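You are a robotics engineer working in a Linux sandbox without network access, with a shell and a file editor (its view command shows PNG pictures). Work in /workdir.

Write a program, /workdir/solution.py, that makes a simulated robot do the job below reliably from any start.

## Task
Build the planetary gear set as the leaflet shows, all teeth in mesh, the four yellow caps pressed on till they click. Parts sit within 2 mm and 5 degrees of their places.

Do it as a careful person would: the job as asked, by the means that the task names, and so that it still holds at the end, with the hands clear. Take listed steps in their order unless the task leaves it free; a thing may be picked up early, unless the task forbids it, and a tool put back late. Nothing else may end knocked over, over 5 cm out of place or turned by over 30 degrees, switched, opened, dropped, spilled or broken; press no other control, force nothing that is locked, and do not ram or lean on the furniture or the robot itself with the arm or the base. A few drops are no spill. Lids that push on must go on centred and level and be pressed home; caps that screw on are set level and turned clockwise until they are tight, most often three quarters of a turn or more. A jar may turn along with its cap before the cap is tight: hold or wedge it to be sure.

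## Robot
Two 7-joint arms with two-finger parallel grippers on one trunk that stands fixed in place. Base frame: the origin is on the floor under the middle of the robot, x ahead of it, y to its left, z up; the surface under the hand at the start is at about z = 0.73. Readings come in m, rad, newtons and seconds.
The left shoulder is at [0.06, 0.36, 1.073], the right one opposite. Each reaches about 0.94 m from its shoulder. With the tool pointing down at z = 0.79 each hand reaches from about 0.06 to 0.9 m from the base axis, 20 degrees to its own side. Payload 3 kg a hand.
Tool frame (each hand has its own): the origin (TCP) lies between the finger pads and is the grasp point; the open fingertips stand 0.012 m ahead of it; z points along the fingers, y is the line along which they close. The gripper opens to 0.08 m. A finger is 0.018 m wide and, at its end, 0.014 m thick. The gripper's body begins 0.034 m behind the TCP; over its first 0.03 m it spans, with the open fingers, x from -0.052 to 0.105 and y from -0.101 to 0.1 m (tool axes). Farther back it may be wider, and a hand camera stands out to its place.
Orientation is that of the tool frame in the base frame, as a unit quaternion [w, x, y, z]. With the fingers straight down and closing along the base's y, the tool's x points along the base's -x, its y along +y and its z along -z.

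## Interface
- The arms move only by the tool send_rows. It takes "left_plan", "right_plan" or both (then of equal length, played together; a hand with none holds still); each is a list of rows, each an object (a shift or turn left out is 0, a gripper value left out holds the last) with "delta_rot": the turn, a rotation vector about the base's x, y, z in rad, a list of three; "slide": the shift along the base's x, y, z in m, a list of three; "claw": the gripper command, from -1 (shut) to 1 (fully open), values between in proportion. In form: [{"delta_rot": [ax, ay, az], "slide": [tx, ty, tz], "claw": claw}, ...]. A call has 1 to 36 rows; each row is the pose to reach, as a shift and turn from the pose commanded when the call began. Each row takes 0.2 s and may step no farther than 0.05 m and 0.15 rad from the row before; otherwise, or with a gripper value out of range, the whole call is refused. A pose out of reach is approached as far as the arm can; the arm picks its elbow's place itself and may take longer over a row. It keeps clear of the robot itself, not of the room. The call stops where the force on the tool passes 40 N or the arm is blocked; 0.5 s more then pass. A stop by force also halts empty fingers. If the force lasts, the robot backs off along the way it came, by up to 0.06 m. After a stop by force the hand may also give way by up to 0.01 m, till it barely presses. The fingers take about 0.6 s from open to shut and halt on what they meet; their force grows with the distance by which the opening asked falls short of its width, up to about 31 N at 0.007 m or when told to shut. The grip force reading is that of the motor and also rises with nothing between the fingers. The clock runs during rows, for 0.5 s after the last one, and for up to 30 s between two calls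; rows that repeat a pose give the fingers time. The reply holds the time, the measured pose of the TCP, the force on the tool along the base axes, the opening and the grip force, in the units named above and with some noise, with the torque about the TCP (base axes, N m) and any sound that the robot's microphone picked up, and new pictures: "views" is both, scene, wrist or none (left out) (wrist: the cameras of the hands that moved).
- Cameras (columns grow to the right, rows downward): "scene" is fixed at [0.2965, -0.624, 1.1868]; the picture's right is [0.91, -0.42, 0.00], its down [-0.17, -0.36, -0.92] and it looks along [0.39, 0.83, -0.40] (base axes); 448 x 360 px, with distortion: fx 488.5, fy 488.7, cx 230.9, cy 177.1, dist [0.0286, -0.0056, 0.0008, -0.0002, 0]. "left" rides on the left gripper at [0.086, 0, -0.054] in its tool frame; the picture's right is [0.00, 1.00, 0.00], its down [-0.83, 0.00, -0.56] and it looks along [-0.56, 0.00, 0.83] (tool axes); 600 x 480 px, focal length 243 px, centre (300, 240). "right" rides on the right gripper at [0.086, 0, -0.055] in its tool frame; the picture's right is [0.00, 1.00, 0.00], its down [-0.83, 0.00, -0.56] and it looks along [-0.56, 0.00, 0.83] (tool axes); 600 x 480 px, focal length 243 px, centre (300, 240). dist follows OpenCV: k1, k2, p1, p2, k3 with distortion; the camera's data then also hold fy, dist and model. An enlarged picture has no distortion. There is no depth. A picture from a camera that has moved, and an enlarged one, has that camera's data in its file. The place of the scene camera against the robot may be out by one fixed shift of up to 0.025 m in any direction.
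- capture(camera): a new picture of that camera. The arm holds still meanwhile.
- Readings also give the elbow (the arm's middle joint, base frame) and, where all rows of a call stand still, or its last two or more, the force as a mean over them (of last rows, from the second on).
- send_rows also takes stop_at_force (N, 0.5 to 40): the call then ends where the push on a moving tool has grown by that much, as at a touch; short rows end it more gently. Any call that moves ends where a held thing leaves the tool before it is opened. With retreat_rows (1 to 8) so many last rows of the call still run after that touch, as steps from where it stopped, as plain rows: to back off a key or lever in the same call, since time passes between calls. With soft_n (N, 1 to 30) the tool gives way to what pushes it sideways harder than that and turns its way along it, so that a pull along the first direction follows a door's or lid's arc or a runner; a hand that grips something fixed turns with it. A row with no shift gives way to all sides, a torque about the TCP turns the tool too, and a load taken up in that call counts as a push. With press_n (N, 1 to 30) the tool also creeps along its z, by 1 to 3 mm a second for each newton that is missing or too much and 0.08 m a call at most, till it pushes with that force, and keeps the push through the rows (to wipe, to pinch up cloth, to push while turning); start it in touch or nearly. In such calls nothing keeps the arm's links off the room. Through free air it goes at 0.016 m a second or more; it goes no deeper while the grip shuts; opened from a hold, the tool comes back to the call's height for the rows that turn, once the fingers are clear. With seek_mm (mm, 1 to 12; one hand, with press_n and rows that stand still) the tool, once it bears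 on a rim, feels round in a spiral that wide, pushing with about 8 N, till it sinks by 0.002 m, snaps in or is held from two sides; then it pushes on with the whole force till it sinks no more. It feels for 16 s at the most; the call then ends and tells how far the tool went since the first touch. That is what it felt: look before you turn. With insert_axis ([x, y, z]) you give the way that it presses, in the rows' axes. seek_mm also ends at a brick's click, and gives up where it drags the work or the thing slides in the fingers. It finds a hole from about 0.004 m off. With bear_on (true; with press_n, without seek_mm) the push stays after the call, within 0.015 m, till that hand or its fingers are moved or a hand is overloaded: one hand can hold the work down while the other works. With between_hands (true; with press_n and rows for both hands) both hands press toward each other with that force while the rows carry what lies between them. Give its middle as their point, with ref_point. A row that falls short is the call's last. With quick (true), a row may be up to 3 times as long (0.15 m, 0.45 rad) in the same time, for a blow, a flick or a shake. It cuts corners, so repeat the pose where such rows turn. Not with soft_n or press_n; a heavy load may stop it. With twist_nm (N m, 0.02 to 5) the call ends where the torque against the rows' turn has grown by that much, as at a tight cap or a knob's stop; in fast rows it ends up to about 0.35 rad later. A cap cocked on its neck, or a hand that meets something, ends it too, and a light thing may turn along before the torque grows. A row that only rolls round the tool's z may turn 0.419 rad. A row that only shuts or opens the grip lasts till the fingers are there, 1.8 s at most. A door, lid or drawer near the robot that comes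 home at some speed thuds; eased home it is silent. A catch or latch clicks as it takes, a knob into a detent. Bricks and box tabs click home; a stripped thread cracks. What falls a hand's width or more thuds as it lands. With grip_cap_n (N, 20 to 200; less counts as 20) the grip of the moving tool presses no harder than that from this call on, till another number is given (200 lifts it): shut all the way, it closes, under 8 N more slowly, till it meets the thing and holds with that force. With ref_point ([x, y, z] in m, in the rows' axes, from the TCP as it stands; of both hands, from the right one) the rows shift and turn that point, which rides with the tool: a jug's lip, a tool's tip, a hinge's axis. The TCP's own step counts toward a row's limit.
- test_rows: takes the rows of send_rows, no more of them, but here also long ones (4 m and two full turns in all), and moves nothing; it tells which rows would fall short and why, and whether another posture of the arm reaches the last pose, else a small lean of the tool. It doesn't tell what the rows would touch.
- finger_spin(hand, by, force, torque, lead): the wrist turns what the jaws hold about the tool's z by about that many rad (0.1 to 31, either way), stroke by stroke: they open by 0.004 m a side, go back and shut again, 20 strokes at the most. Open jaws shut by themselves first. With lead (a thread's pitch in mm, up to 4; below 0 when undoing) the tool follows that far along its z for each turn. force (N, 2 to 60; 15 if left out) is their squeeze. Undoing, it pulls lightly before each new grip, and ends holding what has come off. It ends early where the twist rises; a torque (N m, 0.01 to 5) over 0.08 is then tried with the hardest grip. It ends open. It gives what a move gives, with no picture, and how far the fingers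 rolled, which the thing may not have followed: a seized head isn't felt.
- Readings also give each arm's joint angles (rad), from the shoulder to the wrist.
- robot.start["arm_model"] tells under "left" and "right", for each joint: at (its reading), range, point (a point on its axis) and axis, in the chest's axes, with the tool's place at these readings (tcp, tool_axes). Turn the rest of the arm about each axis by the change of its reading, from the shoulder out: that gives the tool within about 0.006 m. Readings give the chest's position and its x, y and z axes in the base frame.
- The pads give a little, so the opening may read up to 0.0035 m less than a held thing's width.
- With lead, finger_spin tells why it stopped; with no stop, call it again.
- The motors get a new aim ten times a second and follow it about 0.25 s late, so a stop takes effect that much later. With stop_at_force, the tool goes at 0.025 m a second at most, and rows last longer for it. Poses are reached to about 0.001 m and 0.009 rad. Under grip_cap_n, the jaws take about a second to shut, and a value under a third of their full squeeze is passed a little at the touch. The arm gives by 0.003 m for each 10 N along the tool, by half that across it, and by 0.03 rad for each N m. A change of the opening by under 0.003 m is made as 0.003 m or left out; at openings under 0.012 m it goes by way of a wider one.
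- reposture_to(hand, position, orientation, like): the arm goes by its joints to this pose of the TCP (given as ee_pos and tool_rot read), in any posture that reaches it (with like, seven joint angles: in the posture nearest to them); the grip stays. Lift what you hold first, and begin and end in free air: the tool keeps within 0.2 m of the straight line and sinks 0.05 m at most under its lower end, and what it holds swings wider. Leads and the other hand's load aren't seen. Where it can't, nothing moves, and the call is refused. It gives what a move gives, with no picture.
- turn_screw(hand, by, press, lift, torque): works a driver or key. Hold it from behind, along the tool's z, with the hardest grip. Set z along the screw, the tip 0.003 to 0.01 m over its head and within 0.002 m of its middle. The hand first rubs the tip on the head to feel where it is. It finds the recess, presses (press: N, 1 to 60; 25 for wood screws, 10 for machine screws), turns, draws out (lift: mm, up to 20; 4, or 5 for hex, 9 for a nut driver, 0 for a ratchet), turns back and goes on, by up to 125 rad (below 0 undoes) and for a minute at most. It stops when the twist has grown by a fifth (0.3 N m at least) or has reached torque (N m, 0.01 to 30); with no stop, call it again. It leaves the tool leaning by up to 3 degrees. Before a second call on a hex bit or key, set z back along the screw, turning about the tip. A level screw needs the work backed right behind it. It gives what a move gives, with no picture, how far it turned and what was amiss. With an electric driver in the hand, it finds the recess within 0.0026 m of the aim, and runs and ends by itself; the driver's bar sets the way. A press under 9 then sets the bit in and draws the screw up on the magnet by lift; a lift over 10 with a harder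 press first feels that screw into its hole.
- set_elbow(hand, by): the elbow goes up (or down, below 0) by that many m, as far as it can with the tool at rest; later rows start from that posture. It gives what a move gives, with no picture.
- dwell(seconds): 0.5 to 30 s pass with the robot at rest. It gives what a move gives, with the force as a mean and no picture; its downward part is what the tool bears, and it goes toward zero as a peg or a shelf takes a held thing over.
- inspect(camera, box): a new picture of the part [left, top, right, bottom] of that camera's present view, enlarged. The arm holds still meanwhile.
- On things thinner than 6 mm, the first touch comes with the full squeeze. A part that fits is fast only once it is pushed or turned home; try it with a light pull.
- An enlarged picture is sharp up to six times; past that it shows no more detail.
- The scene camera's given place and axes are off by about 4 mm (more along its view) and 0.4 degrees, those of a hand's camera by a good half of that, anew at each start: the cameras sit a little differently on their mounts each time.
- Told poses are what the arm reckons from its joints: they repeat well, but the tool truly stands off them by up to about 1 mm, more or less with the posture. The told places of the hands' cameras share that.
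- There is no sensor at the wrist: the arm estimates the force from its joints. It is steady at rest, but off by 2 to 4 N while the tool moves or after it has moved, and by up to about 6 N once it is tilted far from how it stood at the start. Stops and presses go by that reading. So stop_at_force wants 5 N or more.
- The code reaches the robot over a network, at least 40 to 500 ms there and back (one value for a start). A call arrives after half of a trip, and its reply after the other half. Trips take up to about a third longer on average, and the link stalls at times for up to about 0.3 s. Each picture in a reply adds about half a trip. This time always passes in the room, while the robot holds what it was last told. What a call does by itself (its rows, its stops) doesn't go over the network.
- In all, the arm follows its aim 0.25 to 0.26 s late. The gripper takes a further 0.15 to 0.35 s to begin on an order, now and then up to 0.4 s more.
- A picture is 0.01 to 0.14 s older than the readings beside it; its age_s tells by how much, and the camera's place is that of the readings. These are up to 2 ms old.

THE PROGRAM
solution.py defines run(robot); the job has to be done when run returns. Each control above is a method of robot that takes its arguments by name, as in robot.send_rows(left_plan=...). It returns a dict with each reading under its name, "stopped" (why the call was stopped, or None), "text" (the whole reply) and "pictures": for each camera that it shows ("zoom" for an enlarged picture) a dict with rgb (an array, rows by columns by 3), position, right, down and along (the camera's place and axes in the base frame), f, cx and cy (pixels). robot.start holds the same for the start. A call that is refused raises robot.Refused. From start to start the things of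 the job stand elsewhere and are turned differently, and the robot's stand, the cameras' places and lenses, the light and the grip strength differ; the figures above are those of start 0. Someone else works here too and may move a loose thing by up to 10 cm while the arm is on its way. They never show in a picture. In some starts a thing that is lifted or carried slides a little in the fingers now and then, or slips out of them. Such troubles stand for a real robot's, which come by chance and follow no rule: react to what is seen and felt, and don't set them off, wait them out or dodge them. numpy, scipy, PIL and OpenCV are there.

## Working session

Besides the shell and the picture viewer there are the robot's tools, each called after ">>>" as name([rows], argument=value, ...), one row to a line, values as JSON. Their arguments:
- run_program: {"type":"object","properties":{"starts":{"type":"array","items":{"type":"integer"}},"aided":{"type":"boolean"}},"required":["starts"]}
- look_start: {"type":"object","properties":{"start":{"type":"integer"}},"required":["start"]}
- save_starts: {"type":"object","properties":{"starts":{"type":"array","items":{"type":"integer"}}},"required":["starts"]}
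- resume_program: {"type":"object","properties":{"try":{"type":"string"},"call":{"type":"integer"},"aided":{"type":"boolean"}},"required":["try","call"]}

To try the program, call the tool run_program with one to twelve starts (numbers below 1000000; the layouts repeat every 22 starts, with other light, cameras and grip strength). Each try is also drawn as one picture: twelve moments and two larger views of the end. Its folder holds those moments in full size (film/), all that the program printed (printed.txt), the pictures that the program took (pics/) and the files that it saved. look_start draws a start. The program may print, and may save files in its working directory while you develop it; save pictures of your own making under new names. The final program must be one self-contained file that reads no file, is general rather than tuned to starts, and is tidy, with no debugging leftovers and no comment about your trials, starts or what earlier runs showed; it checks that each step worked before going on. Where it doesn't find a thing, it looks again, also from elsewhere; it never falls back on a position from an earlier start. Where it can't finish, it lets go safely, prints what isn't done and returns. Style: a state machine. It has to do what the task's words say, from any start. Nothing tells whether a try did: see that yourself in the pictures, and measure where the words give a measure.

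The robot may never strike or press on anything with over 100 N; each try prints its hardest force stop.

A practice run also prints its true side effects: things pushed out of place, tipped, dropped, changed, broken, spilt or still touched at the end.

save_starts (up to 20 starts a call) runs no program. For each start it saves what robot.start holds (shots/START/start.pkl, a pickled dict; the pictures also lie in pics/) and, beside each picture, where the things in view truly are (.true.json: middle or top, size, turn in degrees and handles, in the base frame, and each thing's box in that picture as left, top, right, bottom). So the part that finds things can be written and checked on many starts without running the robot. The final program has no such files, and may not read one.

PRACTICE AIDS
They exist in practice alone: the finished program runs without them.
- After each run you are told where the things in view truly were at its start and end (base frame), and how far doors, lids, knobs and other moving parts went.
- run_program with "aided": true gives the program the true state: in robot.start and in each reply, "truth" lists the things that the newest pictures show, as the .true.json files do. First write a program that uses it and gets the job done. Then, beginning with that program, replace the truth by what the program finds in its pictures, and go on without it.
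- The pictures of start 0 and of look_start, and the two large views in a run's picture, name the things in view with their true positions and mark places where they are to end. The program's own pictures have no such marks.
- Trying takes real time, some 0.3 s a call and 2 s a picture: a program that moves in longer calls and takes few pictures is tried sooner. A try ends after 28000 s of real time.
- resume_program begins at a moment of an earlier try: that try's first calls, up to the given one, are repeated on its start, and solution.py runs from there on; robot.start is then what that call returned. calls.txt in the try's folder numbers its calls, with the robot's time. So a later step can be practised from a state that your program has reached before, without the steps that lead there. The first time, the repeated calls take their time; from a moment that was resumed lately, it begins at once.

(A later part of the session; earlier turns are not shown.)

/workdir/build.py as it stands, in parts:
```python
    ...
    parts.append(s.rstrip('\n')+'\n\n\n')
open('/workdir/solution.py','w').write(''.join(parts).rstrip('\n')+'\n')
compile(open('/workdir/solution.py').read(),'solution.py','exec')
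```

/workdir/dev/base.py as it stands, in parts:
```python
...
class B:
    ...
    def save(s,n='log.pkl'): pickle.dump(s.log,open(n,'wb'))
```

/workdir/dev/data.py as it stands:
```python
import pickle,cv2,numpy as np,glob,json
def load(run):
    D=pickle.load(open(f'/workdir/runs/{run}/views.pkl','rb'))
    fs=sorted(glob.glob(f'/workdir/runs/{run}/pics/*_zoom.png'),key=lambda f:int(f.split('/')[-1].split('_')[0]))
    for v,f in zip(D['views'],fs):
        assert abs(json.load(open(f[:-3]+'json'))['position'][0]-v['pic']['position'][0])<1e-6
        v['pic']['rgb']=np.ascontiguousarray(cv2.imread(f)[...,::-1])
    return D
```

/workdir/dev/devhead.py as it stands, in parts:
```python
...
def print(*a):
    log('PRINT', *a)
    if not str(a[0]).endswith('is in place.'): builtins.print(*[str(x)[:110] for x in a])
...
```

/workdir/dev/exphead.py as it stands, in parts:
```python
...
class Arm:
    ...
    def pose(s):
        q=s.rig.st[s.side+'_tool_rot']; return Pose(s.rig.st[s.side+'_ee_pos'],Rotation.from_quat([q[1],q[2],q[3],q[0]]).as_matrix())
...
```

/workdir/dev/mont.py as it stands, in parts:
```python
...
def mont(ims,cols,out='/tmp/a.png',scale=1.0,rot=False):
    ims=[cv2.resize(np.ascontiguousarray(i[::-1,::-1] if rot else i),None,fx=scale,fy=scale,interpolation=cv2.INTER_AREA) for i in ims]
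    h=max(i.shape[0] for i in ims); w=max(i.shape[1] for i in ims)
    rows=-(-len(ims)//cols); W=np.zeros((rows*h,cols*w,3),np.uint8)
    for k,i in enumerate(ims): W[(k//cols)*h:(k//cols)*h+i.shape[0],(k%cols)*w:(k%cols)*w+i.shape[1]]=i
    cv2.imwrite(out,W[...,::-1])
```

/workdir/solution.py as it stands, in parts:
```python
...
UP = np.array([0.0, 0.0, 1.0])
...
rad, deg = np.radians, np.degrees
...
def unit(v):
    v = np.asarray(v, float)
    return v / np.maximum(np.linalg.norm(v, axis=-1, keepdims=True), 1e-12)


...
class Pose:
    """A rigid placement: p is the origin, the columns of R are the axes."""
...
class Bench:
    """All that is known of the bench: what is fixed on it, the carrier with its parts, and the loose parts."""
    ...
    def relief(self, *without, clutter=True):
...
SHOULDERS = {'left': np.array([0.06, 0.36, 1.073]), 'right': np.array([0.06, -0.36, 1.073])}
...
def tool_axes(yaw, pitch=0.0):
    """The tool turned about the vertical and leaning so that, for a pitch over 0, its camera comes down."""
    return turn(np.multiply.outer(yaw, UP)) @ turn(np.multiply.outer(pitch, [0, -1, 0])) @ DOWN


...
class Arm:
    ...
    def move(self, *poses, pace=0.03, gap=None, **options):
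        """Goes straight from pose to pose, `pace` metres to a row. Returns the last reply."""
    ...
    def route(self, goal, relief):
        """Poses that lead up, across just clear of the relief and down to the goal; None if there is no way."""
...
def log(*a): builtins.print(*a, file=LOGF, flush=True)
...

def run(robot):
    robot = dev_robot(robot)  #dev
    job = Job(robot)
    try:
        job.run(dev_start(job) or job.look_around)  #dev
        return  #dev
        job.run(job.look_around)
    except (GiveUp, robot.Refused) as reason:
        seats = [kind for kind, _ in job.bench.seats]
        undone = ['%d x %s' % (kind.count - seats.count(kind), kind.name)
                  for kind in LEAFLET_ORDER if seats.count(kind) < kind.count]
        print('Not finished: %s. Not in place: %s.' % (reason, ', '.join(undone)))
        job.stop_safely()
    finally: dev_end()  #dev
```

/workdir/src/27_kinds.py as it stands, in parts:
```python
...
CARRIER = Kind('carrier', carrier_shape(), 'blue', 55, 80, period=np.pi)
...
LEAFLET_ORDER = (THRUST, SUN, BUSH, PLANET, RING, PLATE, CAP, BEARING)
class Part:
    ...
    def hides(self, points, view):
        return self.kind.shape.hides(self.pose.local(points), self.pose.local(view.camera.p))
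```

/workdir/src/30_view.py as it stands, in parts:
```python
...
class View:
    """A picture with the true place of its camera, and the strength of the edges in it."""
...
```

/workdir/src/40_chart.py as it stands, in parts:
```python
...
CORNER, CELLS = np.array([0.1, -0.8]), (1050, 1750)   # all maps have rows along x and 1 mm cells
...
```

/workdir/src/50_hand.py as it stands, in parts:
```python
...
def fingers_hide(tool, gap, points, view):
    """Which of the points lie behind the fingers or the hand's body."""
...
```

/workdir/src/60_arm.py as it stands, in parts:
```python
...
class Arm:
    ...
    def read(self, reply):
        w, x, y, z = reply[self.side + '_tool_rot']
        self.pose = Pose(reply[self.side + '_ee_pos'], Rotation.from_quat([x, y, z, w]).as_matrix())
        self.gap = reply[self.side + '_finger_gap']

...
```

```bash
cd /workdir && sed -n '452,472p;500,545p;584,600p;645,690p' runs/008_start4/log.txt | cut -c1-170 | grep -v 'carrier q'; head -c 600 runs/008_start5/calls.txt
```

```text
   off [ 0.28 -0.39 -0.15] tilt 0.3
 #354 l t460 p [730.1 108.6 810.3] e [-0.8  0.7  0.2] 0.4 F [-1.9, 0.3, -3.0] gap 29.8   
   v109 planet gear q 0.61 n 214 at [730.4 109.3 804.2] tilt 0.2 held moved [-0.04  0.1   0.06] 0.1
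   off [-0.36  1.08 -0.18] tilt 0.2
 #356 l t461 p [729.5 107.7 810.1] e [-1.4  0.1  0.1] 0.6 F [-2.5, 0.4, -2.3] gap 29.8   
== insert planet gear 1 call 356 t 461.1 rt 665
 #357 l t464 p [730.3 107.2 793.7] e [ 0.8 -0.5 14.7] 0.2 F [0.6, -0.1, -1.2] gap 29.8 stop_at_force STOP stopped in row 11 (left hand): the force on the tool changed by 
   above seat 14.7 [-0.56 -0.37 14.66]
 #358 l t468 p [730.6 107.5 779.7] e [  0.3   0.3 -14. ] 0.4 F [-0.6, 2.4, 4.7] gap 29.8 press_n,insert_axis  
   above seat 0.7
 #359 l t470 p [730.6 107.5 779.8] e [0.  0.  0.1] 0.3 F [-0.1, 0.2, -1.6] gap 35.8   
 #360 l t472 p [729.2 107.  844.3] e [-1.4 -0.5 -4.5] 0.0 F [-0.7, -0.8, -0.4] gap 35.8   
== check planet gear 1 call 360 t 472.2 rt 693
   v110 planet gear q 0.62 n 109 at [731.3 107.7 773. ] tilt 0.2 seat off [ 0.37 -0.46 -0.08] height 0.57
PRINT The planet gear is in place.
== choose planet gear 1 call 361 t 472.2 rt 695
 #362 l t478 p [ 379.9  360.3 1030.4] e [-0.1  0.3  0.4] 0.7 F [0.2, 0.5, -0.1] gap 35.8   
 #364 r t482 p [ 634.3 -317.   779.9] e [-1.  -0.3 -0.5] 0.2 F [0.0, 1.1, 1.3] gap 35.8   
 #381 r t498 p [718.9  50.1 811.4] e [-0.4 -0.7 -0.4] 0.3 F [-0.3, 0.1, 0.8] gap 30.1   
   v117 planet gear q 0.47 n 215 at [717.8  49.5 803.9] tilt 0.2 held moved [-0.04 -0.08  0.04] 0.1
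   off [-0.58  0.17 -0.2 ] tilt 0.2
 #383 r t499 p [720.   49.3 810.8] e [ 1.1 -1.5 -0.7] 0.2 F [-1.0, 1.5, 1.5] gap 30.1   
== insert planet gear 3 call 383 t 499.2 rt 732
 #384 r t502 p [719.6  49.7 780.7] e [-0.4  0.4  0.2] 0.0 F [0.7, 0.7, 2.3] gap 30.1 stop_at_force  
   above seat 0.2 [ 0.74 -1.12  0.21]
 #385 r t504 p [719.6  49.9 781.5] e [0.  0.2 0.8] 0.3 F [0.1, 0.6, 1.6] gap 36.2   
 #386 r t506 p [720.3  49.3 850.4] e [ 0.7 -0.6 -0.1] 0.0 F [-0.2, 0.8, 0.6] gap 36.2   
== check planet gear 3 call 386 t 506.2 rt 742
   v118 planet gear q 0.49 n 110 at [718.8  49.5 773.2] tilt 0.6 seat off [-0.02 -0.26  0.01] height -0.37
PRINT The planet gear is in place.
== choose planet gear 3 call 387 t 506.2 rt 744
 #389 r t510 p [ 844.4 -205.8  784.2] e [-0.4 -0.2 -0.3] 0.2 F [-0.3, 1.7, 1.1] gap 36.2   
   plan right cost 4.3 direct False tilt 36 pitch 45 held [ 7.95  0.   14.45] lean 9 roll -0 twist -11 gap 38.2
== take planet gear 2 call 389 t 510.2 rt 747
 #390 r t512 p [ 844.8 -206.   784.4] e [ 0.4 -0.2  0.2] 0.2 F [0.2, 2.0, 0.9] gap 39.0   
   v119 planet gear q 0.52 n 150 at [ 842.8 -205.8  745. ] tilt 37.3 pregrasp shift [-0.42 -0.18  0.37]
 #392 r t513 p [ 844.1 -206.1  774.3] e [-0.3 -0.3 -0.5] 0.2 F [-0.4, 0.7, 1.8] gap 39.0   
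 #393 r t515 p [ 843.9 -206.   755.3] e [-0.5 -0.2  0.5] 0.2 F [0.3, 1.3, 1.4] gap 39.0 stop_at_force  
 #394 r t516 p [ 843.8 -206.   755.2] e [-0.1  0.  -0.1] 0.0 F [0.1, 1.3, 1.4] gap 29.4   
 #395 r t517 p [ 844.5 -206.1  776. ] e [ 0.7 -0.1 -0.3] 0.0 F [0.1, -0.5, -0.2] gap 29.4   
   v120 planet gear q 0.47 n 129 at [ 843.4 -205.8  766.4] tilt 33.2 held moved [ 0.13 -0.26 -0.04] 4.1
== set_down planet gear 2 call 396 t 517.1 rt 757
 #398 r t519 p [ 799.5 -178.1  785.3] e [ 351.3 -216.3   21.2] 44.2 F [0.4, 0.1, 0.8] gap 0.0  STOP stopped in row 4 (right hand): the held thing left the tool; the comma
PRINT Trouble: stopped in row 4 (right hand): the held thing left the tool; the commanded pose is now the measured one
== recover planet gear 2 call 398 t 519.0 rt 759
 #399 r t521 p [ 799.5 -179.   825.5] e [-0.1  0.1  0.2] 0.1 F [-0.7, 1.1, -0.3] gap 0.0   
== locate planet gear 2 call 399 t 520.6 rt 760
 #401 r t523 p [ 836.8 -216.8  840.9] e [ 0.2 -0.1 -0.3] 0.4 F [-0.6, 1.9, 1.2] gap 0.0   
   examine [ 799.5 -178.1  742. ] [('planet gear', 0.39, 8)]
   v121 planet gear q 0.39 n 60 at [ 838.  -183.9  722.4] tilt 73.2 examine hover -30.6
 #404 r t529 p [ 805.  -158.2  831. ] e [0.2 1.2 1.2] 0.6 F [0.6, -0.7, 1.2] gap 0.0   
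   examine [ 799.5 -178.1  742. ] [('planet gear', 0.38, 19)]
   v122 planet gear q 0.38 n 154 at [ 824.8 -169.   754. ] tilt 69.2 examine hover -1.2
== search planet gear 2 call 405 t 528.6 rt 771
 #407 r t532 p [ 795.6 -182.5  927.7] e [ 1.2 -1.6 -0.1] 0.4 F [-0.1, 0.3, 1.1] gap 0.0   
 #410 r t534 p [ 874.1 -170.7  851.9] e [-0.2 -0.7 -0.8] 0.5 F [0.1, -0.1, 0.2] gap 0.0   
   examine [ 849. -176.  743.] [('planet gear', 0.57, 68)]
   v124 planet gear q 0.57 n 216 at [ 849.9 -176.   745.7] tilt 90.1 examine hover 0.9
== choose planet gear 2 call 411 t 534.0 rt 779
 #413 r t537 p [ 848.3 -175.9  784.6] e [-0.2  0.2  0.5] 0.4 F [0.5, 2.1, 0.5] gap 0.0   
   plan right cost 3.9 direct False tilt 90 pitch 120 held [9.06 0.   4.5 ] lean 30 roll -0 twist -7 gap 38.2
== take planet gear 2 call 413 t 537.3 rt 782
   off [0.28 0.08 0.14] tilt 0.1
 #445 l t581 p [696.1  84.  813.2] e [0.2 0.  0.6] 0.2 F [-1.6, -0.8, -2.7] gap 30.1   
   v133 planet gear q 0.61 n 217 at [695.4  83.9 804.9] tilt 0.1 held moved [-0.07  0.07  0.05] 0.1
   off [0.21 0.04 0.36] tilt 0.1
== insert planet gear 2 call 446 t 581.3 rt 839
 #447 l t584 p [696.6  83.9 796. ] e [ 0.4 -0.  14.4] 0.1 F [-0.9, 0.1, -0.8] gap 30.1 stop_at_force STOP stopped in row 11 (left hand): the force on the tool changed by 
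   above seat 14.4 [ 0.63 -0.03 14.38]
 #448 l t588 p [696.3  83.6 782.1] e [ -0.3  -0.3 -13.9] 0.2 F [-4.2, 1.0, 7.5] gap 30.1 press_n,insert_axis  
   above seat 0.5
 #449 l t590 p [696.2  83.6 782.1] e [-0.1  0.   0. ] 0.3 F [-3.4, 0.0, -1.4] gap 36.2   
 #450 l t592 p [695.3  83.4 846.6] e [-0.9 -0.2 -4.5] 0.0 F [0.8, -1.5, -3.0] gap 36.2   
== check planet gear 2 call 450 t 592.5 rt 872
   v134 planet gear q 0.62 n 110 at [695.6  83.6 773.5] tilt 0.8 seat off [ 0.47 -0.5   0.13] height 0.98
PRINT The planet gear is in place.
   off [-0.16 -0.62  0.12] tilt 0.0
 #509 l t656 p [686.1  47.2 829.8] e [-0.1  0.3  0.6] 0.5 F [0.4, 0.1, -5.9] gap 4.2   
   v153 ring gear q 0.55 n 559 at [724.4  79.2 812.4] tilt 0.2 held moved [ 0.01 -0.   -0.01] 0.0
   off [-0.22  0.5  -0.16] tilt 0.2
 #511 l t657 p [686.1  47.  829.4] e [-0.4  0.1 -0.1] 0.1 F [-0.4, -1.0, -6.5] gap 4.2   
   v154 ring gear q 0.55 n 559 at [724.4  78.7 811.8] tilt 0.1 held moved [-0.03  0.   -0.01] 0.0
   off [-0.13  0.15 -0.53] tilt 0.1
== insert ring gear None call 512 t 657.2 rt 961
 #513 l t661 p [685.9  46.6 809. ] e [-0.3 -0.4 14.7] 0.3 F [-2.4, 0.4, -5.4] gap 4.2 stop_at_force STOP stopped in row 12 (left hand): the force on the tool changed by a
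   above seat 14.9 [-0.45 -0.09 14.88]
 #514 l t663 p [686.4  46.9 805.3] e [ 0.5  0.3 -3.7] 0.7 F [-1.2, 1.1, 1.4] gap 4.2 press_n,insert_axis  
   above seat 11.4
 #515 l t665 p [686.4  46.8 805.3] e [ 0.  -0.1  0. ] 0.3 F [-0.6, 0.1, -2.4] gap 12.2   
 #516 l t668 p [686.2  47.  875. ] e [-0.2  0.2 -3.3] 1.1 F [-0.8, 0.3, -2.5] gap 12.2   
== check ring gear None call 516 t 667.8 rt 989
   v155 ring gear q 0.31 n 374 at [725.   79.2 783.5] tilt 1.9 seat off [-0.09  0.31  6.24] height 5.95
 #519 l t672 p [725.2  79.5 833.4] e [0.  0.3 0.7] 0.4 F [-2.0, -0.8, -1.0] gap 12.2   
   v156 ring gear q 0.29 n 319 at [725.1  78.9 782.7] tilt 1.3 seat off [-0.23  0.28  5.44] height 5.24
== locate ring gear None call 520 t 672.1 rt 996
 #522 l t676 p [753.7  39.  896.4] e [-0.5 -0.9  0.9] 0.1 F [-2.0, 0.1, -2.0] gap 12.2   
   examine [724.69  78.64 777.23] [('ring gear', 0.39, 100)]
   v157 ring gear q 0.39 n 704 at [725.9  76.8 778.2] tilt 3.1 examine hover -17.2
 #525 l t681 p [728.6  89.2 883.6] e [-0.1  0.6  0.8] 0.4 F [-1.9, -0.7, -3.4] gap 12.2   
   examine [724.69  78.64 777.23] [('ring gear', 0.4, 119)]
   v158 ring gear q 0.40 n 780 at [725.5  82.6 779. ] tilt 6.9 examine hover -19.6
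== search ring gear None call 526 t 681.4 rt 1007
 #528 l t684 p [748.   93.  927.2] e [-0.6  0.3  0.2] 0.3 F [-1.5, -0.3, -1.4] gap 12.2   
 #531 l t688 p [813.9 508.4 929.5] e [-0.1 -0.4  0.7] 0.3 F [0.7, -0.8, -2.9] gap 12.2   
 #534 l t690 p [623.6 526.2 927.6] e [-0.4  0.1  0.6] 0.3 F [-3.0, -0.7, -3.6] gap 12.2   
 #537 l t692 p [624.8 312.9 927.2] e [ 0.8 -0.2  0.2] 0.2 F [-0.8, 1.4, -3.2] gap 12.2   
 #540 l t694 p [813.1 296.3 928.6] e [-0.9  0.5 -0.2] 0.3 F [-0.6, -2.4, -2.4] gap 12.2   
 #543 l t697 p [778.5  87.  925.6] e [-0.2  0.8  1. ] 0.2 F [-1.3, -1.5, -2.4] gap 12.2   
 #546 l t699 p [628.   87.3 926.8] e [ 0.2  1.1 -0.2] 0.2 F [-0.8, -1.4, -1.8] gap 12.2   
 #549 l t701 p [ 627.7 -126.7  926.9] e [-0.1  0.1 -0.1] 0.3 F [-0.9, 0.2, -1.9] gap 12.2   
 #551 l t706 p [ 381.5  359.7 1030.7] e [ 1.5 -0.3  0.7] 0.4 F [-1.7, 0.4, -1.5] gap 12.2   
 #553 r t710 p [ 814.  -126.7  927.4] e [-0.2  0.2 -0.4] 0.4 F [-1.0, 1.4, 1.8] gap 40.0   
 #556 r t712 p [ 814.1 -340.5  929. ] e [-0.1 -0.6  1.2] 0.3 F [-0.6, 0.4, 1.4] gap 40.0   
 #559 r t714 p [ 628.2 -340.   925.7] e [-0.4 -0.1 -0.1] 0.4 F [0.8, 1.7, 1.2] gap 40.0   
 #561 r t718 p [ 380.8 -360.6 1030.2] e [ 0.8 -0.6  0.2] 0.3 F [0.8, -0.4, 1.0] gap 40.0   
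 #563 l t722 p [909.8 332.6 937.1] e [-1.   0.1  0.2] 0.2 F [-0.5, -1.5, -2.7] gap 12.2   
   examine [981.   330.   750.88] [('ring gear', 0.09, -106)]
1 2.1 s send_rows
2 2.2 s inspect
3 4.0 s send_rows
4 4.0 s inspect
5 5.2 s send_rows
6 6.7 s send_rows
7 7.0 s inspect
8 8.9 s send_rows
9 8.9 s inspect
10 10.2 s send_rows
11 11.5 s test_rows
12 15.6 s send_rows
13 15.6 s inspect
14 15.9 s test_rows
15 18.0 s send_rows
16 18.0 s inspect
17 18.2 s test_rows
18 19.9 s send_rows
19 20.0 s inspect
20 20.1 s test_rows
21 22.6 s send_rows
22 22.7 s inspect
23 26.7 s send_rows
24 26.8 s test_rows
25 30.5 s send_rows
26 30.5 s inspect
27 30.7 s test_rows
28 32.4 s send_rows
29 32.5 s inspect
30 32.6 s test_rows
31 35.1 s send_rows
32 35.2 s inspect
```

```bash
cd /workdir && cat dev/mont.py dev/t4.py; ls runs/008_start0/pics; python3 - <<'E'
exec(open('dev/lib.py').read())
from PIL import Image
fs=sorted(glob.glob('runs/008_start0/pics/*_zoom.png'))
ims=[np.array(Image.open(f).convert('RGB')) for f in fs]
print([i.shape for i in ims])
im=np.vstack([np.hstack(ims[:2]),np.hstack(ims[2:4])])
Image.fromarray(im).save('/tmp/a.png')
E
```

```text
import pickle,sys,numpy as np,cv2
def mont(ims,cols,out='/tmp/a.png',scale=1.0,rot=False):
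    ims=[cv2.resize(np.ascontiguousarray(i[::-1,::-1] if rot else i),None,fx=scale,fy=scale,interpolation=cv2.INTER_AREA) for i in ims]
    h=max(i.shape[0] for i in ims); w=max(i.shape[1] for i in ims)
    rows=-(-len(ims)//cols); W=np.zeros((rows*h,cols*w,3),np.uint8)
    for k,i in enumerate(ims): W[(k//cols)*h:(k//cols)*h+i.shape[0],(k%cols)*w:(k%cols)*w+i.shape[1]]=i
    cv2.imwrite(out,W[...,::-1])
from lib import *
C=pickle.load(open('/workdir/dev/cal.pkl','rb')); O=pickle.load(open('search.pkl','rb'))
def make(r):
    D=load(r); n=r.split('start')[1]; S=pickle.load(open(f'/workdir/shots/{n}/start.pkl','rb'))
    ov={h:mkview(S['pictures'][h],Pose(*C[r,h][:2])) for h in ('left','right')}
    for v in ov.values(): v.rgb=v.rgb[:300]
    sv=[]
    for v in D['views']:
        if v['tag']=='survey': w=mkview(v['pic'],Pose(*C[r,v['hand']][:2])); w.rgb=w.rgb[:450]; w.hand=v['hand']; sv.append(w)
    for h in ov:
        mine=[ov[h]]+[w for w in sv if w.hand==h]; tc=table_chroma(mine[:2])
        for w in mine: w.table_chroma=tc
    views=list(ov.values())+sv
    t=[t for t in D['things'] if t['name']=='planet carrier'][0]
    B=Bench(); B.carrier=Part(CARRIER,Pose([*t['centre'][:2],.73],turn(UP*rad(t['yaw']))))
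    parts=[Part(KN[o['k']],Pose(*o['p'])) for o in O if o['r']==r and o['i']%2==0]
    return B,views,sv,parts
if __name__=='__main__':
  ims=[]
  for r in sys.argv[1:] or RUNS:
    B,views,sv,parts=make(r); t0=time.time()
    g=carrier_guesses(views[:2]) or carrier_guesses(views); print(r,'car',[((p.p-B.carrier.pose.p)[:2]*1e3,round(deg(wrap(p.yaw-B.carrier.pose.yaw,np.pi/2)),1)) for p in g])
    B.map_fixtures(views); t1=time.time()
    for k in (THRUST,SUN,BUSH,PLANET,RING,PLATE,CAP):
        B.loose=[p for p in parts if p.kind is RING and k is not RING]; out=[(0,p) for p in B.spots(sv,k)]
        def who(p):
            q=min(parts,key=lambda q:np.linalg.norm((q.middle-p)[:2])); d=np.linalg.norm((q.middle-p)[:2]); return (q.kind.name[:3].upper() if q.kind is k else q.kind.name[:3])+'%d'%(d*1e3) if d<.02 else '-'
        print('  ',k.name[:6],' '.join(who(p) for s,p in out[:25]))
    t2=time.time(); B.loose=parts; B.map_fixtures(views); B.map_clutter(sv); t3=time.time(); R=B.relief(); t4=time.time(); f=B.free_spot(); print('   spot',f,'t %.1f %.1f %.1f %.2f'%(t1-t0,t2-t1,t3-t2,t4-t3))
    im=cv2.applyColorMap((np.sqrt(np.clip((R.heights-TABLE)/.15,0,1))*255).astype(np.uint8),cv2.COLORMAP_JET)[...,::-1].copy(); cv2.circle(im,tuple(int(c) for c in cell_of(f)[::-1]),8,(255,255,255),-1)
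    ims.append(im[150:950,100:1700])
  mont(ims,2,scale=.55,rot=True)
000_left.json
000_left.png
000_right.json
000_right.png
000_scene.json
000_scene.png
002_zoom.json
002_zoom.png
004_zoom.json
004_zoom.png
008_zoom.json
008_zoom.png
010_zoom.json
010_zoom.png
[(480, 600, 3), (480, 600, 3), (480, 600, 3), (480, 600, 3)]
```

View /tmp/a.png

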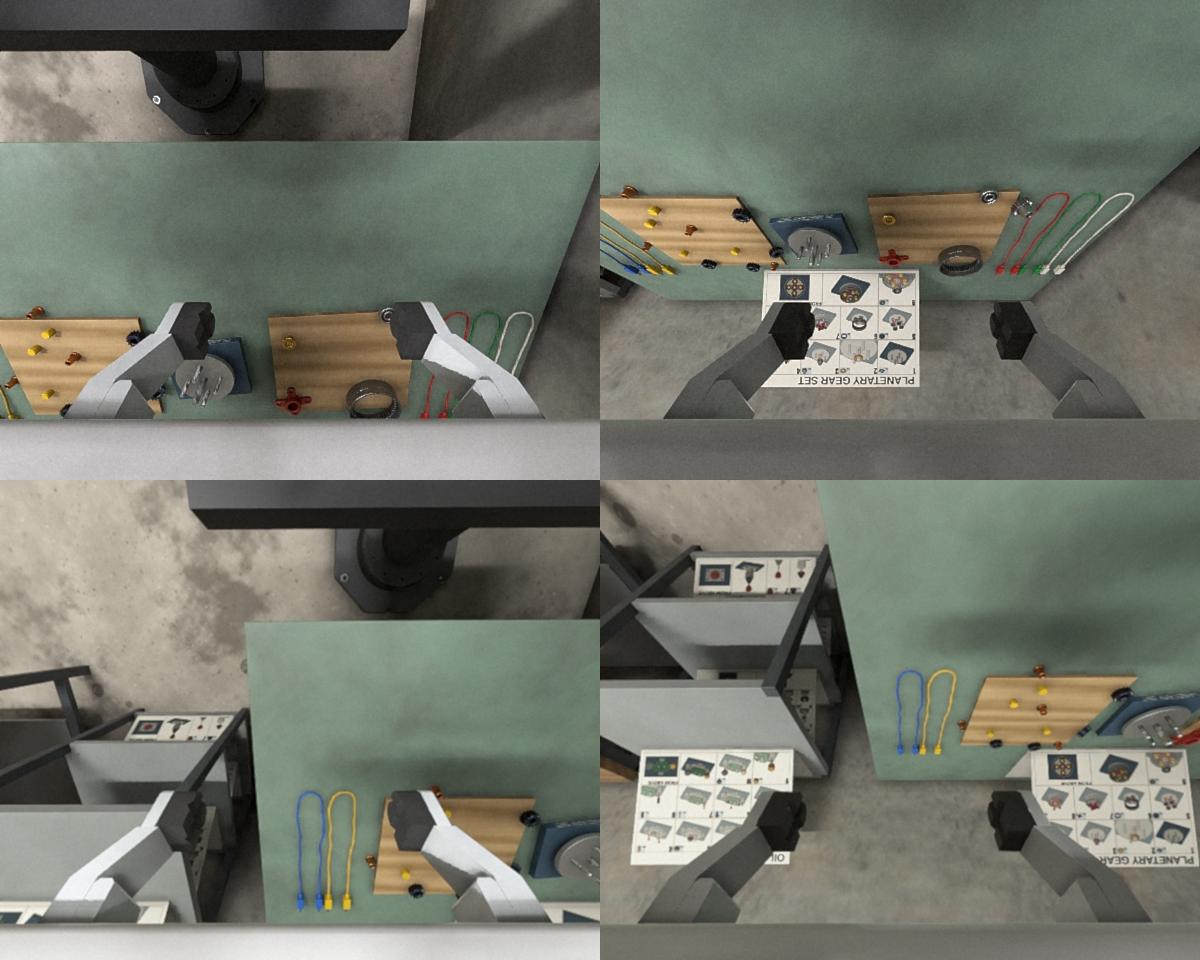

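```bash
cd /workdir && cp solution.py /tmp/sol_dev.py && python3 - <<'E'
s=open('solution.py').read()
s=s[:s.index('def run(robot):\n    robot = dev_robot')]
s+='''
def run(robot):
    arm=Arm(robot,'left'); rel=Bench().relief()
    def show(tag,r):
        e=np.array(r['left_elbow']); S=SHOULDERS['left']; W=arm.pose.p-0.207*arm.pose.axis
        n=unit(W-S); u=unit(UP-n*n[2]); v=np.cross(u,n)
        log(tag,'p',arm.pose.p.round(2),'elbow',e.round(2),'swivel %.0f'%deg(np.arctan2((e-S)@v,(e-S)@u)),np.array(r['left_joint angles']),r['stopped'] or '', 't',r['time_s'])
    def go(p,yaw,pitch=0):
        r=arm.move(*arm.route(Pose(p,tool_axes(rad(yaw),rad(pitch))),rel),pace=0.04); show('go %d %d'%(yaw,pitch),r); return r
    def elbow(by):
        r=robot.set_elbow(hand='left',by=by); arm.read(r); show('elbow %.2f'%by,r); log([l for l in r['text'].split('\\n') if not l.startswith(('left_','right_','chest','time'))])
    show('start',robot.start); log(list(robot.start.keys()))
    go([.38,.36,1.03],0)
    go([.64,-.06,.95],-80); go([.67,-.04,.95],-30,-15); go([.66,0,.95],30)
    go([.8,.41,.95],0); go([.62,.43,.95],0); go([.62,.2,.95],0); go([.62,0,.95],0); go([.6,-.22,.95],-30)
    go([.38,.36,1.03],0)
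    elbow(0.1)
    go([.6,-.22,.95],-30); elbow(0.1); go([.38,.36,1.03],0)
    go([.6,.0,.95],-120); go([.6,.5,.95],0); go([.6,.0,.95],60); go([.6,.5,.95],90); go([.6,.5,.95],-90); go([.45,.0,.95],0,-45); go([.45,.0,.95],-90,-45);go([.45,.0,.95],90,-45); go([.45,.0,.95],90,30); go([.6,.5,.95],0)
    elbow(0.1); elbow(0.1)
    go([.6,-.22,.95],-30)
    r=robot.reposture_to(hand='left',position=[.38,.36,1.03],orientation=[0,0,1,0],like=robot.start['left_joint angles']); arm.read(r); show('reposture',r)
'''
open('solution.py','w').write(s)
E
```

```text
(no output)
```

>>> run_program(starts=[0])

```text
start 0: the program crashed; ended at 0 s after 0 calls; force stops 0; side effects: none; picture: runs/009_start0/film.png
truly, at the start (base frame, m): planet carrier middle [0.707, 0.18, 0.77], turned -84.0 degrees; thrust ring middle [0.636, 0.339, 0.749], turned -87.0 degrees; sun gear middle [0.605, 0.587, 0.75], turned 36.0 degrees; ring gear middle [0.786, 0.506, 0.754], turned 96.0 degrees; carrier plate middle [0.792, 0.345, 0.746], turned 98.0 degrees; pilot bearing middle [0.577, 0.516, 0.744], turned 129.0 degrees; flanged bush middle [0.821, 0.04, 0.748], turned 78.0 degrees; planet gear middle [0.627, 0.059, 0.746], turned -87.0 degrees; flanged bush middle [0.672, -0.07, 0.748], turned 6.0 degrees; planet gear middle [0.827, -0.017, 0.746], turned 111.0 degrees; flanged bush middle [0.576, -0.116, 0.739], turned -18.0 degrees; planet gear middle [0.811, -0.12, 0.746], turned -20.0 degrees; flanged bush middle [0.74, -0.219, 0.739], turned 175.0 degrees; planet gear middle [0.76, 0.07, 0.744], turned -171.0 degrees; retaining cap middle [0.752, -0.022, 0.745], turned 95.0 degrees; retaining cap middle [0.763, -0.149, 0.745], turned -30.0 degrees
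truly, at the end (base frame, m): planet carrier middle [0.707, 0.18, 0.77], turned -84.0 degrees; thrust ring middle [0.636, 0.339, 0.749], turned -87.0 degrees; sun gear middle [0.605, 0.587, 0.75], turned 36.0 degrees; ring gear middle [0.786, 0.506, 0.754], turned 96.0 degrees; carrier plate middle [0.792, 0.345, 0.746], turned 98.0 degrees; pilot bearing middle [0.577, 0.516, 0.744], turned 129.0 degrees; flanged bush middle [0.821, 0.04, 0.748], turned 78.0 degrees; planet gear middle [0.627, 0.059, 0.746], turned -87.0 degrees; flanged bush middle [0.672, -0.07, 0.748], turned 6.0 degrees; planet gear middle [0.827, -0.017, 0.746], turned 111.0 degrees; flanged bush middle [0.576, -0.116, 0.739], turned -18.0 degrees; planet gear middle [0.811, -0.12, 0.746], turned -20.0 degrees; flanged bush middle [0.74, -0.219, 0.739], turned 175.0 degrees; planet gear middle [0.76, 0.07, 0.744], turned -171.0 degrees; retaining cap middle [0.752, -0.022, 0.745], turned 95.0 degrees; retaining cap middle [0.763, -0.149, 0.745], turned -30.0 degrees
Traceback (most recent call last):
  File "solution.py", line 1777, in run
    arm=Arm(robot,'left'); rel=Bench().relief()
                               ~~~~~~~~~~~~~~^^
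  File "solution.py", line 828, in relief
    points = [part.pose(part.kind.surface) for part in self.parts() if part not in without] + self.posts
              ^^^^^^^^^
AttributeError: 'NoneType' object has no attribute 'pose'
```

```bash
cd /workdir && sed -i "s/rel=Bench().relief()/rel=Relief(Bench().ground)/" solution.py
```

```text
(no output)
```

>>> run_program(starts=[0])

```text
start 0: the program ran to its end; ended at 74 s after 29 calls; force stops 6, the hardest at 54 N; side effects: none; picture: runs/010_start0/film.png
truly, at the start (base frame, m): planet carrier middle [0.707, 0.18, 0.77], turned -84.0 degrees; thrust ring middle [0.636, 0.339, 0.749], turned -87.0 degrees; sun gear middle [0.605, 0.587, 0.75], turned 36.0 degrees; ring gear middle [0.786, 0.506, 0.754], turned 96.0 degrees; carrier plate middle [0.792, 0.345, 0.746], turned 98.0 degrees; pilot bearing middle [0.577, 0.516, 0.744], turned 129.0 degrees; flanged bush middle [0.821, 0.04, 0.748], turned 78.0 degrees; planet gear middle [0.627, 0.059, 0.746], turned -87.0 degrees; flanged bush middle [0.672, -0.07, 0.748], turned 6.0 degrees; planet gear middle [0.827, -0.017, 0.746], turned 111.0 degrees; flanged bush middle [0.576, -0.116, 0.739], turned -18.0 degrees; planet gear middle [0.811, -0.12, 0.746], turned -20.0 degrees; flanged bush middle [0.74, -0.219, 0.739], turned 175.0 degrees; planet gear middle [0.76, 0.07, 0.744], turned -171.0 degrees; retaining cap middle [0.752, -0.022, 0.745], turned 95.0 degrees; retaining cap middle [0.763, -0.149, 0.745], turned -30.0 degrees
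truly, at the end (base frame, m): planet carrier middle [0.707, 0.18, 0.77], turned -84.0 degrees; thrust ring middle [0.636, 0.339, 0.749], turned -87.0 degrees; sun gear middle [0.605, 0.587, 0.75], turned 36.0 degrees; ring gear middle [0.786, 0.506, 0.754], turned 96.0 degrees; carrier plate middle [0.792, 0.345, 0.746], turned 98.0 degrees; pilot bearing middle [0.577, 0.516, 0.744], turned 129.0 degrees; flanged bush middle [0.821, 0.04, 0.748], turned 78.0 degrees; planet gear middle [0.627, 0.059, 0.746], turned -87.0 degrees; flanged bush middle [0.672, -0.07, 0.748], turned 6.0 degrees; planet gear middle [0.827, -0.017, 0.746], turned 111.0 degrees; flanged bush middle [0.576, -0.116, 0.739], turned -18.0 degrees; planet gear middle [0.811, -0.12, 0.746], turned -20.0 degrees; flanged bush middle [0.74, -0.219, 0.739], turned 175.0 degrees; planet gear middle [0.76, 0.07, 0.744], turned -171.0 degrees; retaining cap middle [0.752, -0.022, 0.745], turned 95.0 degrees; retaining cap middle [0.763, -0.149, 0.745], turned -30.0 degrees
```

```bash
cd /workdir && grep -v '^ #' runs/010_start0/log.txt | cut -c1-260
```

```text
start p [0.52 0.35 1.06] elbow [0.06 0.36 1.4 ] swivel 0 [ 0.01 -0.25  0.    2.38  0.    1.01  0.01]  t 0.0
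['stopped', 'text', 'time_s', 'left_ee_pos', 'left_tool_rot', 'left_ft_force', 'left_ft_torque', 'left_finger_gap', 'left_finger_force', 'left_joint angles', 'left_elbow', 'right_ee_pos', 'right_tool_rot', 'right_ft_force', 'right_ft_torque', 'right_finger_gap
go 0 0 p [0.38 0.36 1.03] elbow [-0.08  0.36  1.37] swivel 0 [ 0.01 -0.7  -0.01  2.82 -0.    1.01  0.  ]  t 1.6
go -80 0 p [0.58 0.04 0.97] elbow [0.32 0.45 1.24] swivel 58 [ 2.5  -0.98 -1.71  1.92 -1.02  1.17 -0.05] stopped in row 13 (right hand): the force on the tool passed its limit at 47 N (the readings are from after the stop) (hand on the other arm); the commande
go -30 -15 p [0.6  0.02 0.97] elbow [0.37 0.46 1.08] swivel 97 [ 2.59 -1.61 -1.35  1.8  -1.54  1.7   0.16] stopped in row 4 (right hand): the force on the tool passed its limit at 54 N (the readings are from after the stop) (hand on the other arm); the command
go 30 0 p [0.61 0.02 0.97] elbow [0.36 0.47 1.13] swivel 85 [ 2.55 -1.42 -1.49  1.82 -1.42  1.47  0.48] stopped in row 5 (right hand): the force on the tool passed its limit at 48 N (the readings are from after the stop) (hand on the other arm); the commanded 
go 0 0 p [0.8  0.41 0.95] elbow [0.34 0.52 1.13] swivel 81 [ 2.36 -1.38 -1.61  1.18 -1.38  1.63  0.41]  t 13.8
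go 0 0 p [0.62 0.43 0.95] elbow [0.19 0.65 1.13] swivel 83 [ 1.75 -1.41 -1.47  2.04 -1.38  1.59  0.65]  t 15.6
go 0 0 p [0.62 0.2  0.95] elbow [0.31 0.56 1.14] swivel 80 [ 2.2  -1.36 -1.5   1.97 -1.35  1.56  1.03]  t 17.7
go 0 0 p [ 0.62 -0.    0.95] elbow [0.38 0.41 1.14] swivel 79 [ 2.72 -1.34 -1.57  1.62 -1.34  1.56  1.2 ]  t 19.5
go -30 0 p [ 0.62 -0.01  0.95] elbow [0.38 0.4  1.14] swivel 79 [ 2.75 -1.35 -1.57  1.6  -1.34  1.56  1.18]  t 20.4
go 0 0 p [0.6  0.02 0.96] elbow [0.37 0.44 1.15] swivel 78 [ 2.63 -1.33 -1.55  1.74 -1.32  1.55  1.21] stopped in row 3 (right hand): the force on the tool passed its limit at 40 N (the readings are from after the stop); the commanded pose is now the measured 
elbow 0.10 p [0.6  0.02 0.95] elbow [0.33 0.41 1.25] swivel 53 [ 2.67 -0.93 -1.84  1.77 -0.95  1.24  1.09]  t 23.0
['stops so far: 4, the hardest at 54 N']
go -30 0 p [0.6  0.01 0.95] elbow [0.34 0.4  1.24] swivel 53 [ 2.71 -0.94 -1.85  1.74 -0.96  1.24  1.06]  t 23.9
elbow 0.10 p [0.6  0.01 0.95] elbow [0.32 0.38 1.27] swivel 45 [ 2.77 -0.82 -1.97  1.76 -0.81  1.15  1.  ]  t 25.0
['left hand out of reach, approached as far as the arm can: row 1', 'stops so far: 4, the hardest at 54 N']
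go 0 0 p [0.59 0.02 0.96] elbow [0.32 0.39 1.27] swivel 43 [ 2.72 -0.79 -1.95  1.8  -0.8   1.16  1.01] stopped in row 2 (left hand): the force on the tool passed its limit at 40 N (the readings are from after the stop); the commanded pose is now the measured o
go -120 0 p [0.6  0.02 0.95] elbow [0.33 0.39 1.25] swivel 49 [ 2.75 -0.9  -1.92  1.7  -0.84  1.28  0.53] stopped in row 7 (left hand): the force on the tool passed its limit at 48 N (the readings are from after the stop) (hand on the other arm); the commanded
go 0 0 p [0.6  0.5  0.95] elbow [0.15 0.58 1.3 ] swivel 44 [ 1.61 -0.74 -1.75  2.12 -0.87  1.05  0.3 ]  t 31.7
go 60 0 p [0.6  0.02 0.95] elbow [0.31 0.37 1.29] swivel 37 [ 2.81 -0.71 -2.1   1.8  -0.69  1.04  2.  ]  t 35.3
go 90 0 p [0.6  0.49 0.95] elbow [0.17 0.49 1.35] swivel 21 [ 1.82 -0.38 -2.02  2.15 -0.46  0.89  1.67]  t 38.8
go -90 0 p [0.6  0.5  0.95] elbow [0.15 0.61 1.26] swivel 54 [ 1.59 -0.92 -1.67  2.09 -1.02  1.19 -1.17]  t 45.7
go 0 -45 p [0.46 0.03 0.95] elbow [0.32 0.4  1.27] swivel 42 [ 2.71 -0.81 -1.98  1.85 -0.21  1.49  0.78]  t 50.2
go -90 -45 p [0.46 0.03 0.95] elbow [0.32 0.4  1.27] swivel 42 [ 2.71 -0.81 -1.98  1.85 -0.21  1.49  0.78]  t 51.1
go 90 -45 p [ 0.45 -0.    0.95] elbow [0.25 0.44 1.33] swivel 33 [ 2.32 -0.61 -1.65  2.52  0.53  0.16  1.58]  t 56.3
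go 90 30 p [0.45 0.   0.95] elbow [0.16 0.32 1.38] swivel 5 [ 2.86 -0.11 -2.15  2.38  0.23  0.55  2.08]  t 58.2
go 0 0 p [0.6  0.5  0.95] elbow [0.18 0.45 1.36] swivel 12 [ 2.08 -0.27 -2.32  2.16 -0.27  0.81 -0.07]  t 62.0
elbow 0.10 p [0.6  0.5  0.95] elbow [0.19 0.41 1.37] swivel 4 [ 2.57 -0.19 -2.82  2.17 -0.08  0.79 -0.19]  t 63.6
['left hand out of reach, approached as far as the arm can: row 1', 'stops so far: 6, the hardest at 54 N']
elbow 0.10 p [0.6  0.5  0.95] elbow [0.19 0.41 1.37] swivel 4 [ 2.57 -0.19 -2.82  2.17 -0.09  0.79 -0.19]  t 64.6
['left hand out of reach, approached as far as the arm can: row 1', 'stops so far: 6, the hardest at 54 N']
go -30 0 p [0.6  0.01 0.95] elbow [0.32 0.37 1.28] swivel 40 [ 2.81 -0.76 -2.04  1.77 -0.76  1.11  0.67]  t 68.4
reposture p [0.38 0.36 1.03] elbow [-0.08  0.36  1.37] swivel -1 [-0.02 -0.69  0.02  2.82  0.02  1.01 -0.01]  t 73.8
```

```bash
cd /workdir && cp /tmp/sol_dev.py solution.py && python3 - <<'E'
import re,numpy as np
np.set_printoptions(precision=2,suppress=True,linewidth=200)
for r in ('008_start16','008_start4'):
  for h in 'lr':
    E=[]
    for l in open(f'runs/{r}/log.txt'):
        m=re.match(r' #(\d+) (\w) t\d+ p \[(.*?)\] e \[(.*?)\]',l)
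        if m and m[2]==h:
            e=np.array(m[4].split(),float)
            E.append(e if 'STOP' not in l and 'press' not in l and np.abs(e).max()<2.5 else e*np.nan)
    E=np.array(E)
    print(r,h,len(E),'std',np.nanstd(E,0),'mean',np.nanmean(E,0),'ac1',np.nanmean(E[1:]*E[:-1],0)/np.nanvar(E,0),'ac2',np.nanmean(E[2:]*E[:-2],0)/np.nanvar(E,0))
    print(np.cumsum(E[:40,0]))
E
sed -n '783,800p' runs/008_start16/log.txt | cut -c1-330; grep -h -A1 'insert cap' runs/00[56]*/log.txt | head; ls runs
```

```text
008_start16 l 143 std [0.41 0.43 0.46] mean [0.04 0.07 0.02] ac1 [-0.25 -0.09 -0.3 ] ac2 [-0.18 -0.17 -0.13]
[-0.7  0.3  0.  -0.6 -0.2  0.4  0.4 -0.1  0.9  1.2  0.8  1.2  1.8  1.5  1.8  1.6  1.5  1.8  2.2  1.6  1.8  2.5  2.7  2.3  2.6  2.2  2.2  2.7  3.   3.1  3.   3.4  3.4  3.1  3.   2.5  2.8  2.6  2.7
  2.3]
008_start16 r 236 std [0.6  0.55 0.45] mean [-0.3  -0.05 -0.04] ac1 [ 0.31 -0.32 -0.44] ac2 [ 0.28 -0.07 -0.  ]
[ 0.1  0.4 -1.2 -0.  -0.4 -0.9 -0.8 -1.8 -2.4 -2.9 -1.7 -2.3 -3.5 -3.1 -2.9 -2.7 -3.  -2.7 -3.2 -3.  -3.5 -4.6 -3.6 -3.8 -3.6 -3.5 -3.4 -3.8 -3.9 -4.  -4.  -4.  -4.1 -4.7 -5.3 -6.  -6.5 -6.5 -6.8
 -8.4]
008_start4 l 179 std [0.49 0.56 0.6 ] mean [-0.13  0.03  0.29] ac1 [-0.22 -0.21 -0.12] ac2 [ 0.08 -0.07  0.28]
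[-0.1  0.2 -0.3  0.3  0.7  0.6  0.9  0.9  1.7 -0.1  0.1 -0.6 -1.3 -0.1 -1.2 -1.3 -1.  -1.8 -2.5 -3.4 -3.9 -3.7 -4.7 -4.8 -4.3 -4.1 -3.8 -5.  -4.9 -5.  -4.8 -4.8 -4.8 -4.6 -5.4 -5.1 -5.3 -5.8 -5.2
 -5.4]
008_start4 r 128 std [0.51 0.55 0.55] mean [ 0.07 -0.23  0.02] ac1 [-0.2   0.16 -0.25] ac2 [ 0.04  0.23 -0.05]
[-0.5 -0.1 -0.7 -1.2 -1.3 -0.9 -1.1 -1.1 -0.5 -0.8 -1.3 -1.4 -0.6  0.1 -0.7 -0.3 -1.2 -1.7 -1.4 -1.2 -1.2 -0.9 -0.7 -0.5 -0.6  0.8 -0.3 -0.1  1.1  2.3  1.5  2.3  2.9  2.7  3.3  2.8  2.9  2.8  2.6
  3.8]
   off [0.3  0.42 0.4 ] tilt 0.1
 #561 r t711 p [637.4  10.7 812.6] e [-0.1  0.2  0.1] 0.2 F [-1.1, -1.3, -0.7] gap 14.3   
   v167 cap q 0.68 n 97 at [640.4  11.  804.3] tilt 0.1 held moved [-0.01 -0.    0.01] 0.0
   v167 carrier q 0.63 n 210 at [610.1  11.6 770.4] tilt 0.0 carrier moved [-0.    0.01  0.02] 0.01
   off [0.29 0.41 0.37] tilt 0.1
 #563 r t713 p [636.8   9.9 811.8] e [-0.7 -0.6 -0.7] 0.3 F [0.1, -1.2, -0.4] gap 14.3   
   v168 cap q 0.68 n 97 at [639.8  10.  803.1] tilt 0.1 held moved [ 0.09 -0.   -0.05] 0.1
   v168 carrier q 0.65 n 197 at [610.   11.5 770.3] tilt 0.0 carrier moved [-0.08 -0.14 -0.13] -0.03
   off [-0.18 -0.39 -0.67] tilt 0.1
 #565 r t714 p [636.9   9.9 812.9] e [-0.4 -0.4  0.4] 0.2 F [-0.3, -2.1, -0.7] gap 14.3   
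== insert cap 3 call 565 t 713.9 rt 1102
 #566 r t715 p [637.3   9.9 802.1] e [ 0.4  0.  -0.9] 0.0 F [-0.1, -0.7, -0.3] gap 14.3 stop_at_force  
   above seat 1.1 [-0.04 -0.47  1.13]
 #567 r t717 p [638.4  10.1 797.9] e [ 1.1  0.2 -4.2] 0.3 F [-0.3, 0.6, 0.0] gap 14.3 press_n,insert_axis STOP stopped in row 5 (right hand): the force on the tool passed its limit at 40 N (the readings are from after the stop); the commande ['heard: snap', 'stops so far: 1, the hardest at 40 N']
 #568 r t718 p [638.3  10.1 797.8] e [-0.1  0.  -0.1] 0.0 F [-1.0, -0.2, -0.7] gap 20.3   ['stops so far: 1, the hardest at 40 N']
 #569 r t720 p [638.7   9.5 847.7] e [ 0.4 -0.6  0.4] 0.1 F [-0.7, 0.1, -1.2] gap 20.3   ['stops so far: 1, the hardest at 40 N']
== check cap 3 call 569 t 720.2 rt 1120
   v169 carrier q 0.72 n 194 at [610.1  11.5 770.1] tilt 0.0 carrier moved [ 0.1   0.03 -0.13] 0.03
002_start0
003_start0
004_start16
005_start0
005_start1
005_start5
005_start7
006_start10
006_start11
006_start13
006_start14
006_start17
006_start18
006_start4
006_start6
007_start0
008_start0
008_start16
008_start4
008_start5
009_start0
010_start0
```

```bash
cd /workdir && cat >> dev/lib.py <<'E'

import gzip,json
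from PIL import Image
class Run:
    def __init__(s,name):
        s.dir=glob.glob('/workdir/runs/'+name+'*')[0]; s.V=pickle.load(open(s.dir+'/views.pkl','rb')); s.files=sorted(glob.glob(s.dir+'/pics/*_zoom.png'),key=lambda f:int(f.split('/')[-1].split('_')[0]))
    def view(s,i):
        m=s.V[i]; v=View(np.array(Image.open(s.files[i]).convert('RGB')),m['f'],m['centre'],Pose(*m['told']),Pose(*m['corr']),m['tc']); v.tool=Pose(*m['tool']); v.gap=m['gap']; return v
    def hidden(s,i,*things):
        tool,gap=Pose(*s.V[i]['tool']),s.V[i]['gap']
        return lambda points,view: np.any([fingers_hide(tool,gap,points,view)]+[t.hides(points,view) for t in things],axis=0)
    def drawn(s,i,which=None):
        im=s.view(i).rgb.copy()
        for k,f in enumerate(s.V[i]['fits']):
            if which is None or k in which:
                for p,w in zip(f['pixels'],f['weight']): cv2.circle(im,tuple(np.round(p*8).astype(int)),8,(0,255,0) if w>0.25 else (255,0,255),-1,cv2.LINE_AA,3)
        return im
    def fit(s,i,name):
        return [Pose(*f['pose']) for f in s.V[i]['fits'] if f['kind'].startswith(name)][-1]
    def bench(s,call):
        f=[f for f in sorted(glob.glob(s.dir+'/state*.gz')) if int(f[-11:-7])<=call][-1]; return bench_from(pickle.load(gzip.open(f)),np.load(s.dir+'/bench.npz'))
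BYNAME={k.name:k for k in LEAFLET_ORDER}
def bench_from(S,Z):
    B=Bench(); B.ground,B.top,B.bare=Z['ground'],Z['top'],Z['bare']; B.carrier=Part(CARRIER,Pose(*S['carrier'])); B.seats=[(BYNAME[k],p) for k,p in S['seats']]
    B.loose=[Part(BYNAME[k],Pose(*p)) for k,p in S['loose']]; B.posts=S['posts']; B.clutter=np.unpackbits(S['clutter'])[:CELLS[0]*CELLS[1]].reshape(CELLS)>0; return B
E
cat > dev/show.py <<'E'
from lib import *
R=Run(sys.argv[1]); raw='raw' in sys.argv
ids=[int(a) for a in sys.argv[2:] if a.isdigit()]
mont([R.view(i).rgb if raw else R.drawn(i) for i in ids],2 if len(ids)<=4 else 3,rot=True,scale=1 if len(ids)<=4 else .75)
E
python3 dev/show.py 008_start4 154 155 157 158
```

```text
(no output)
```

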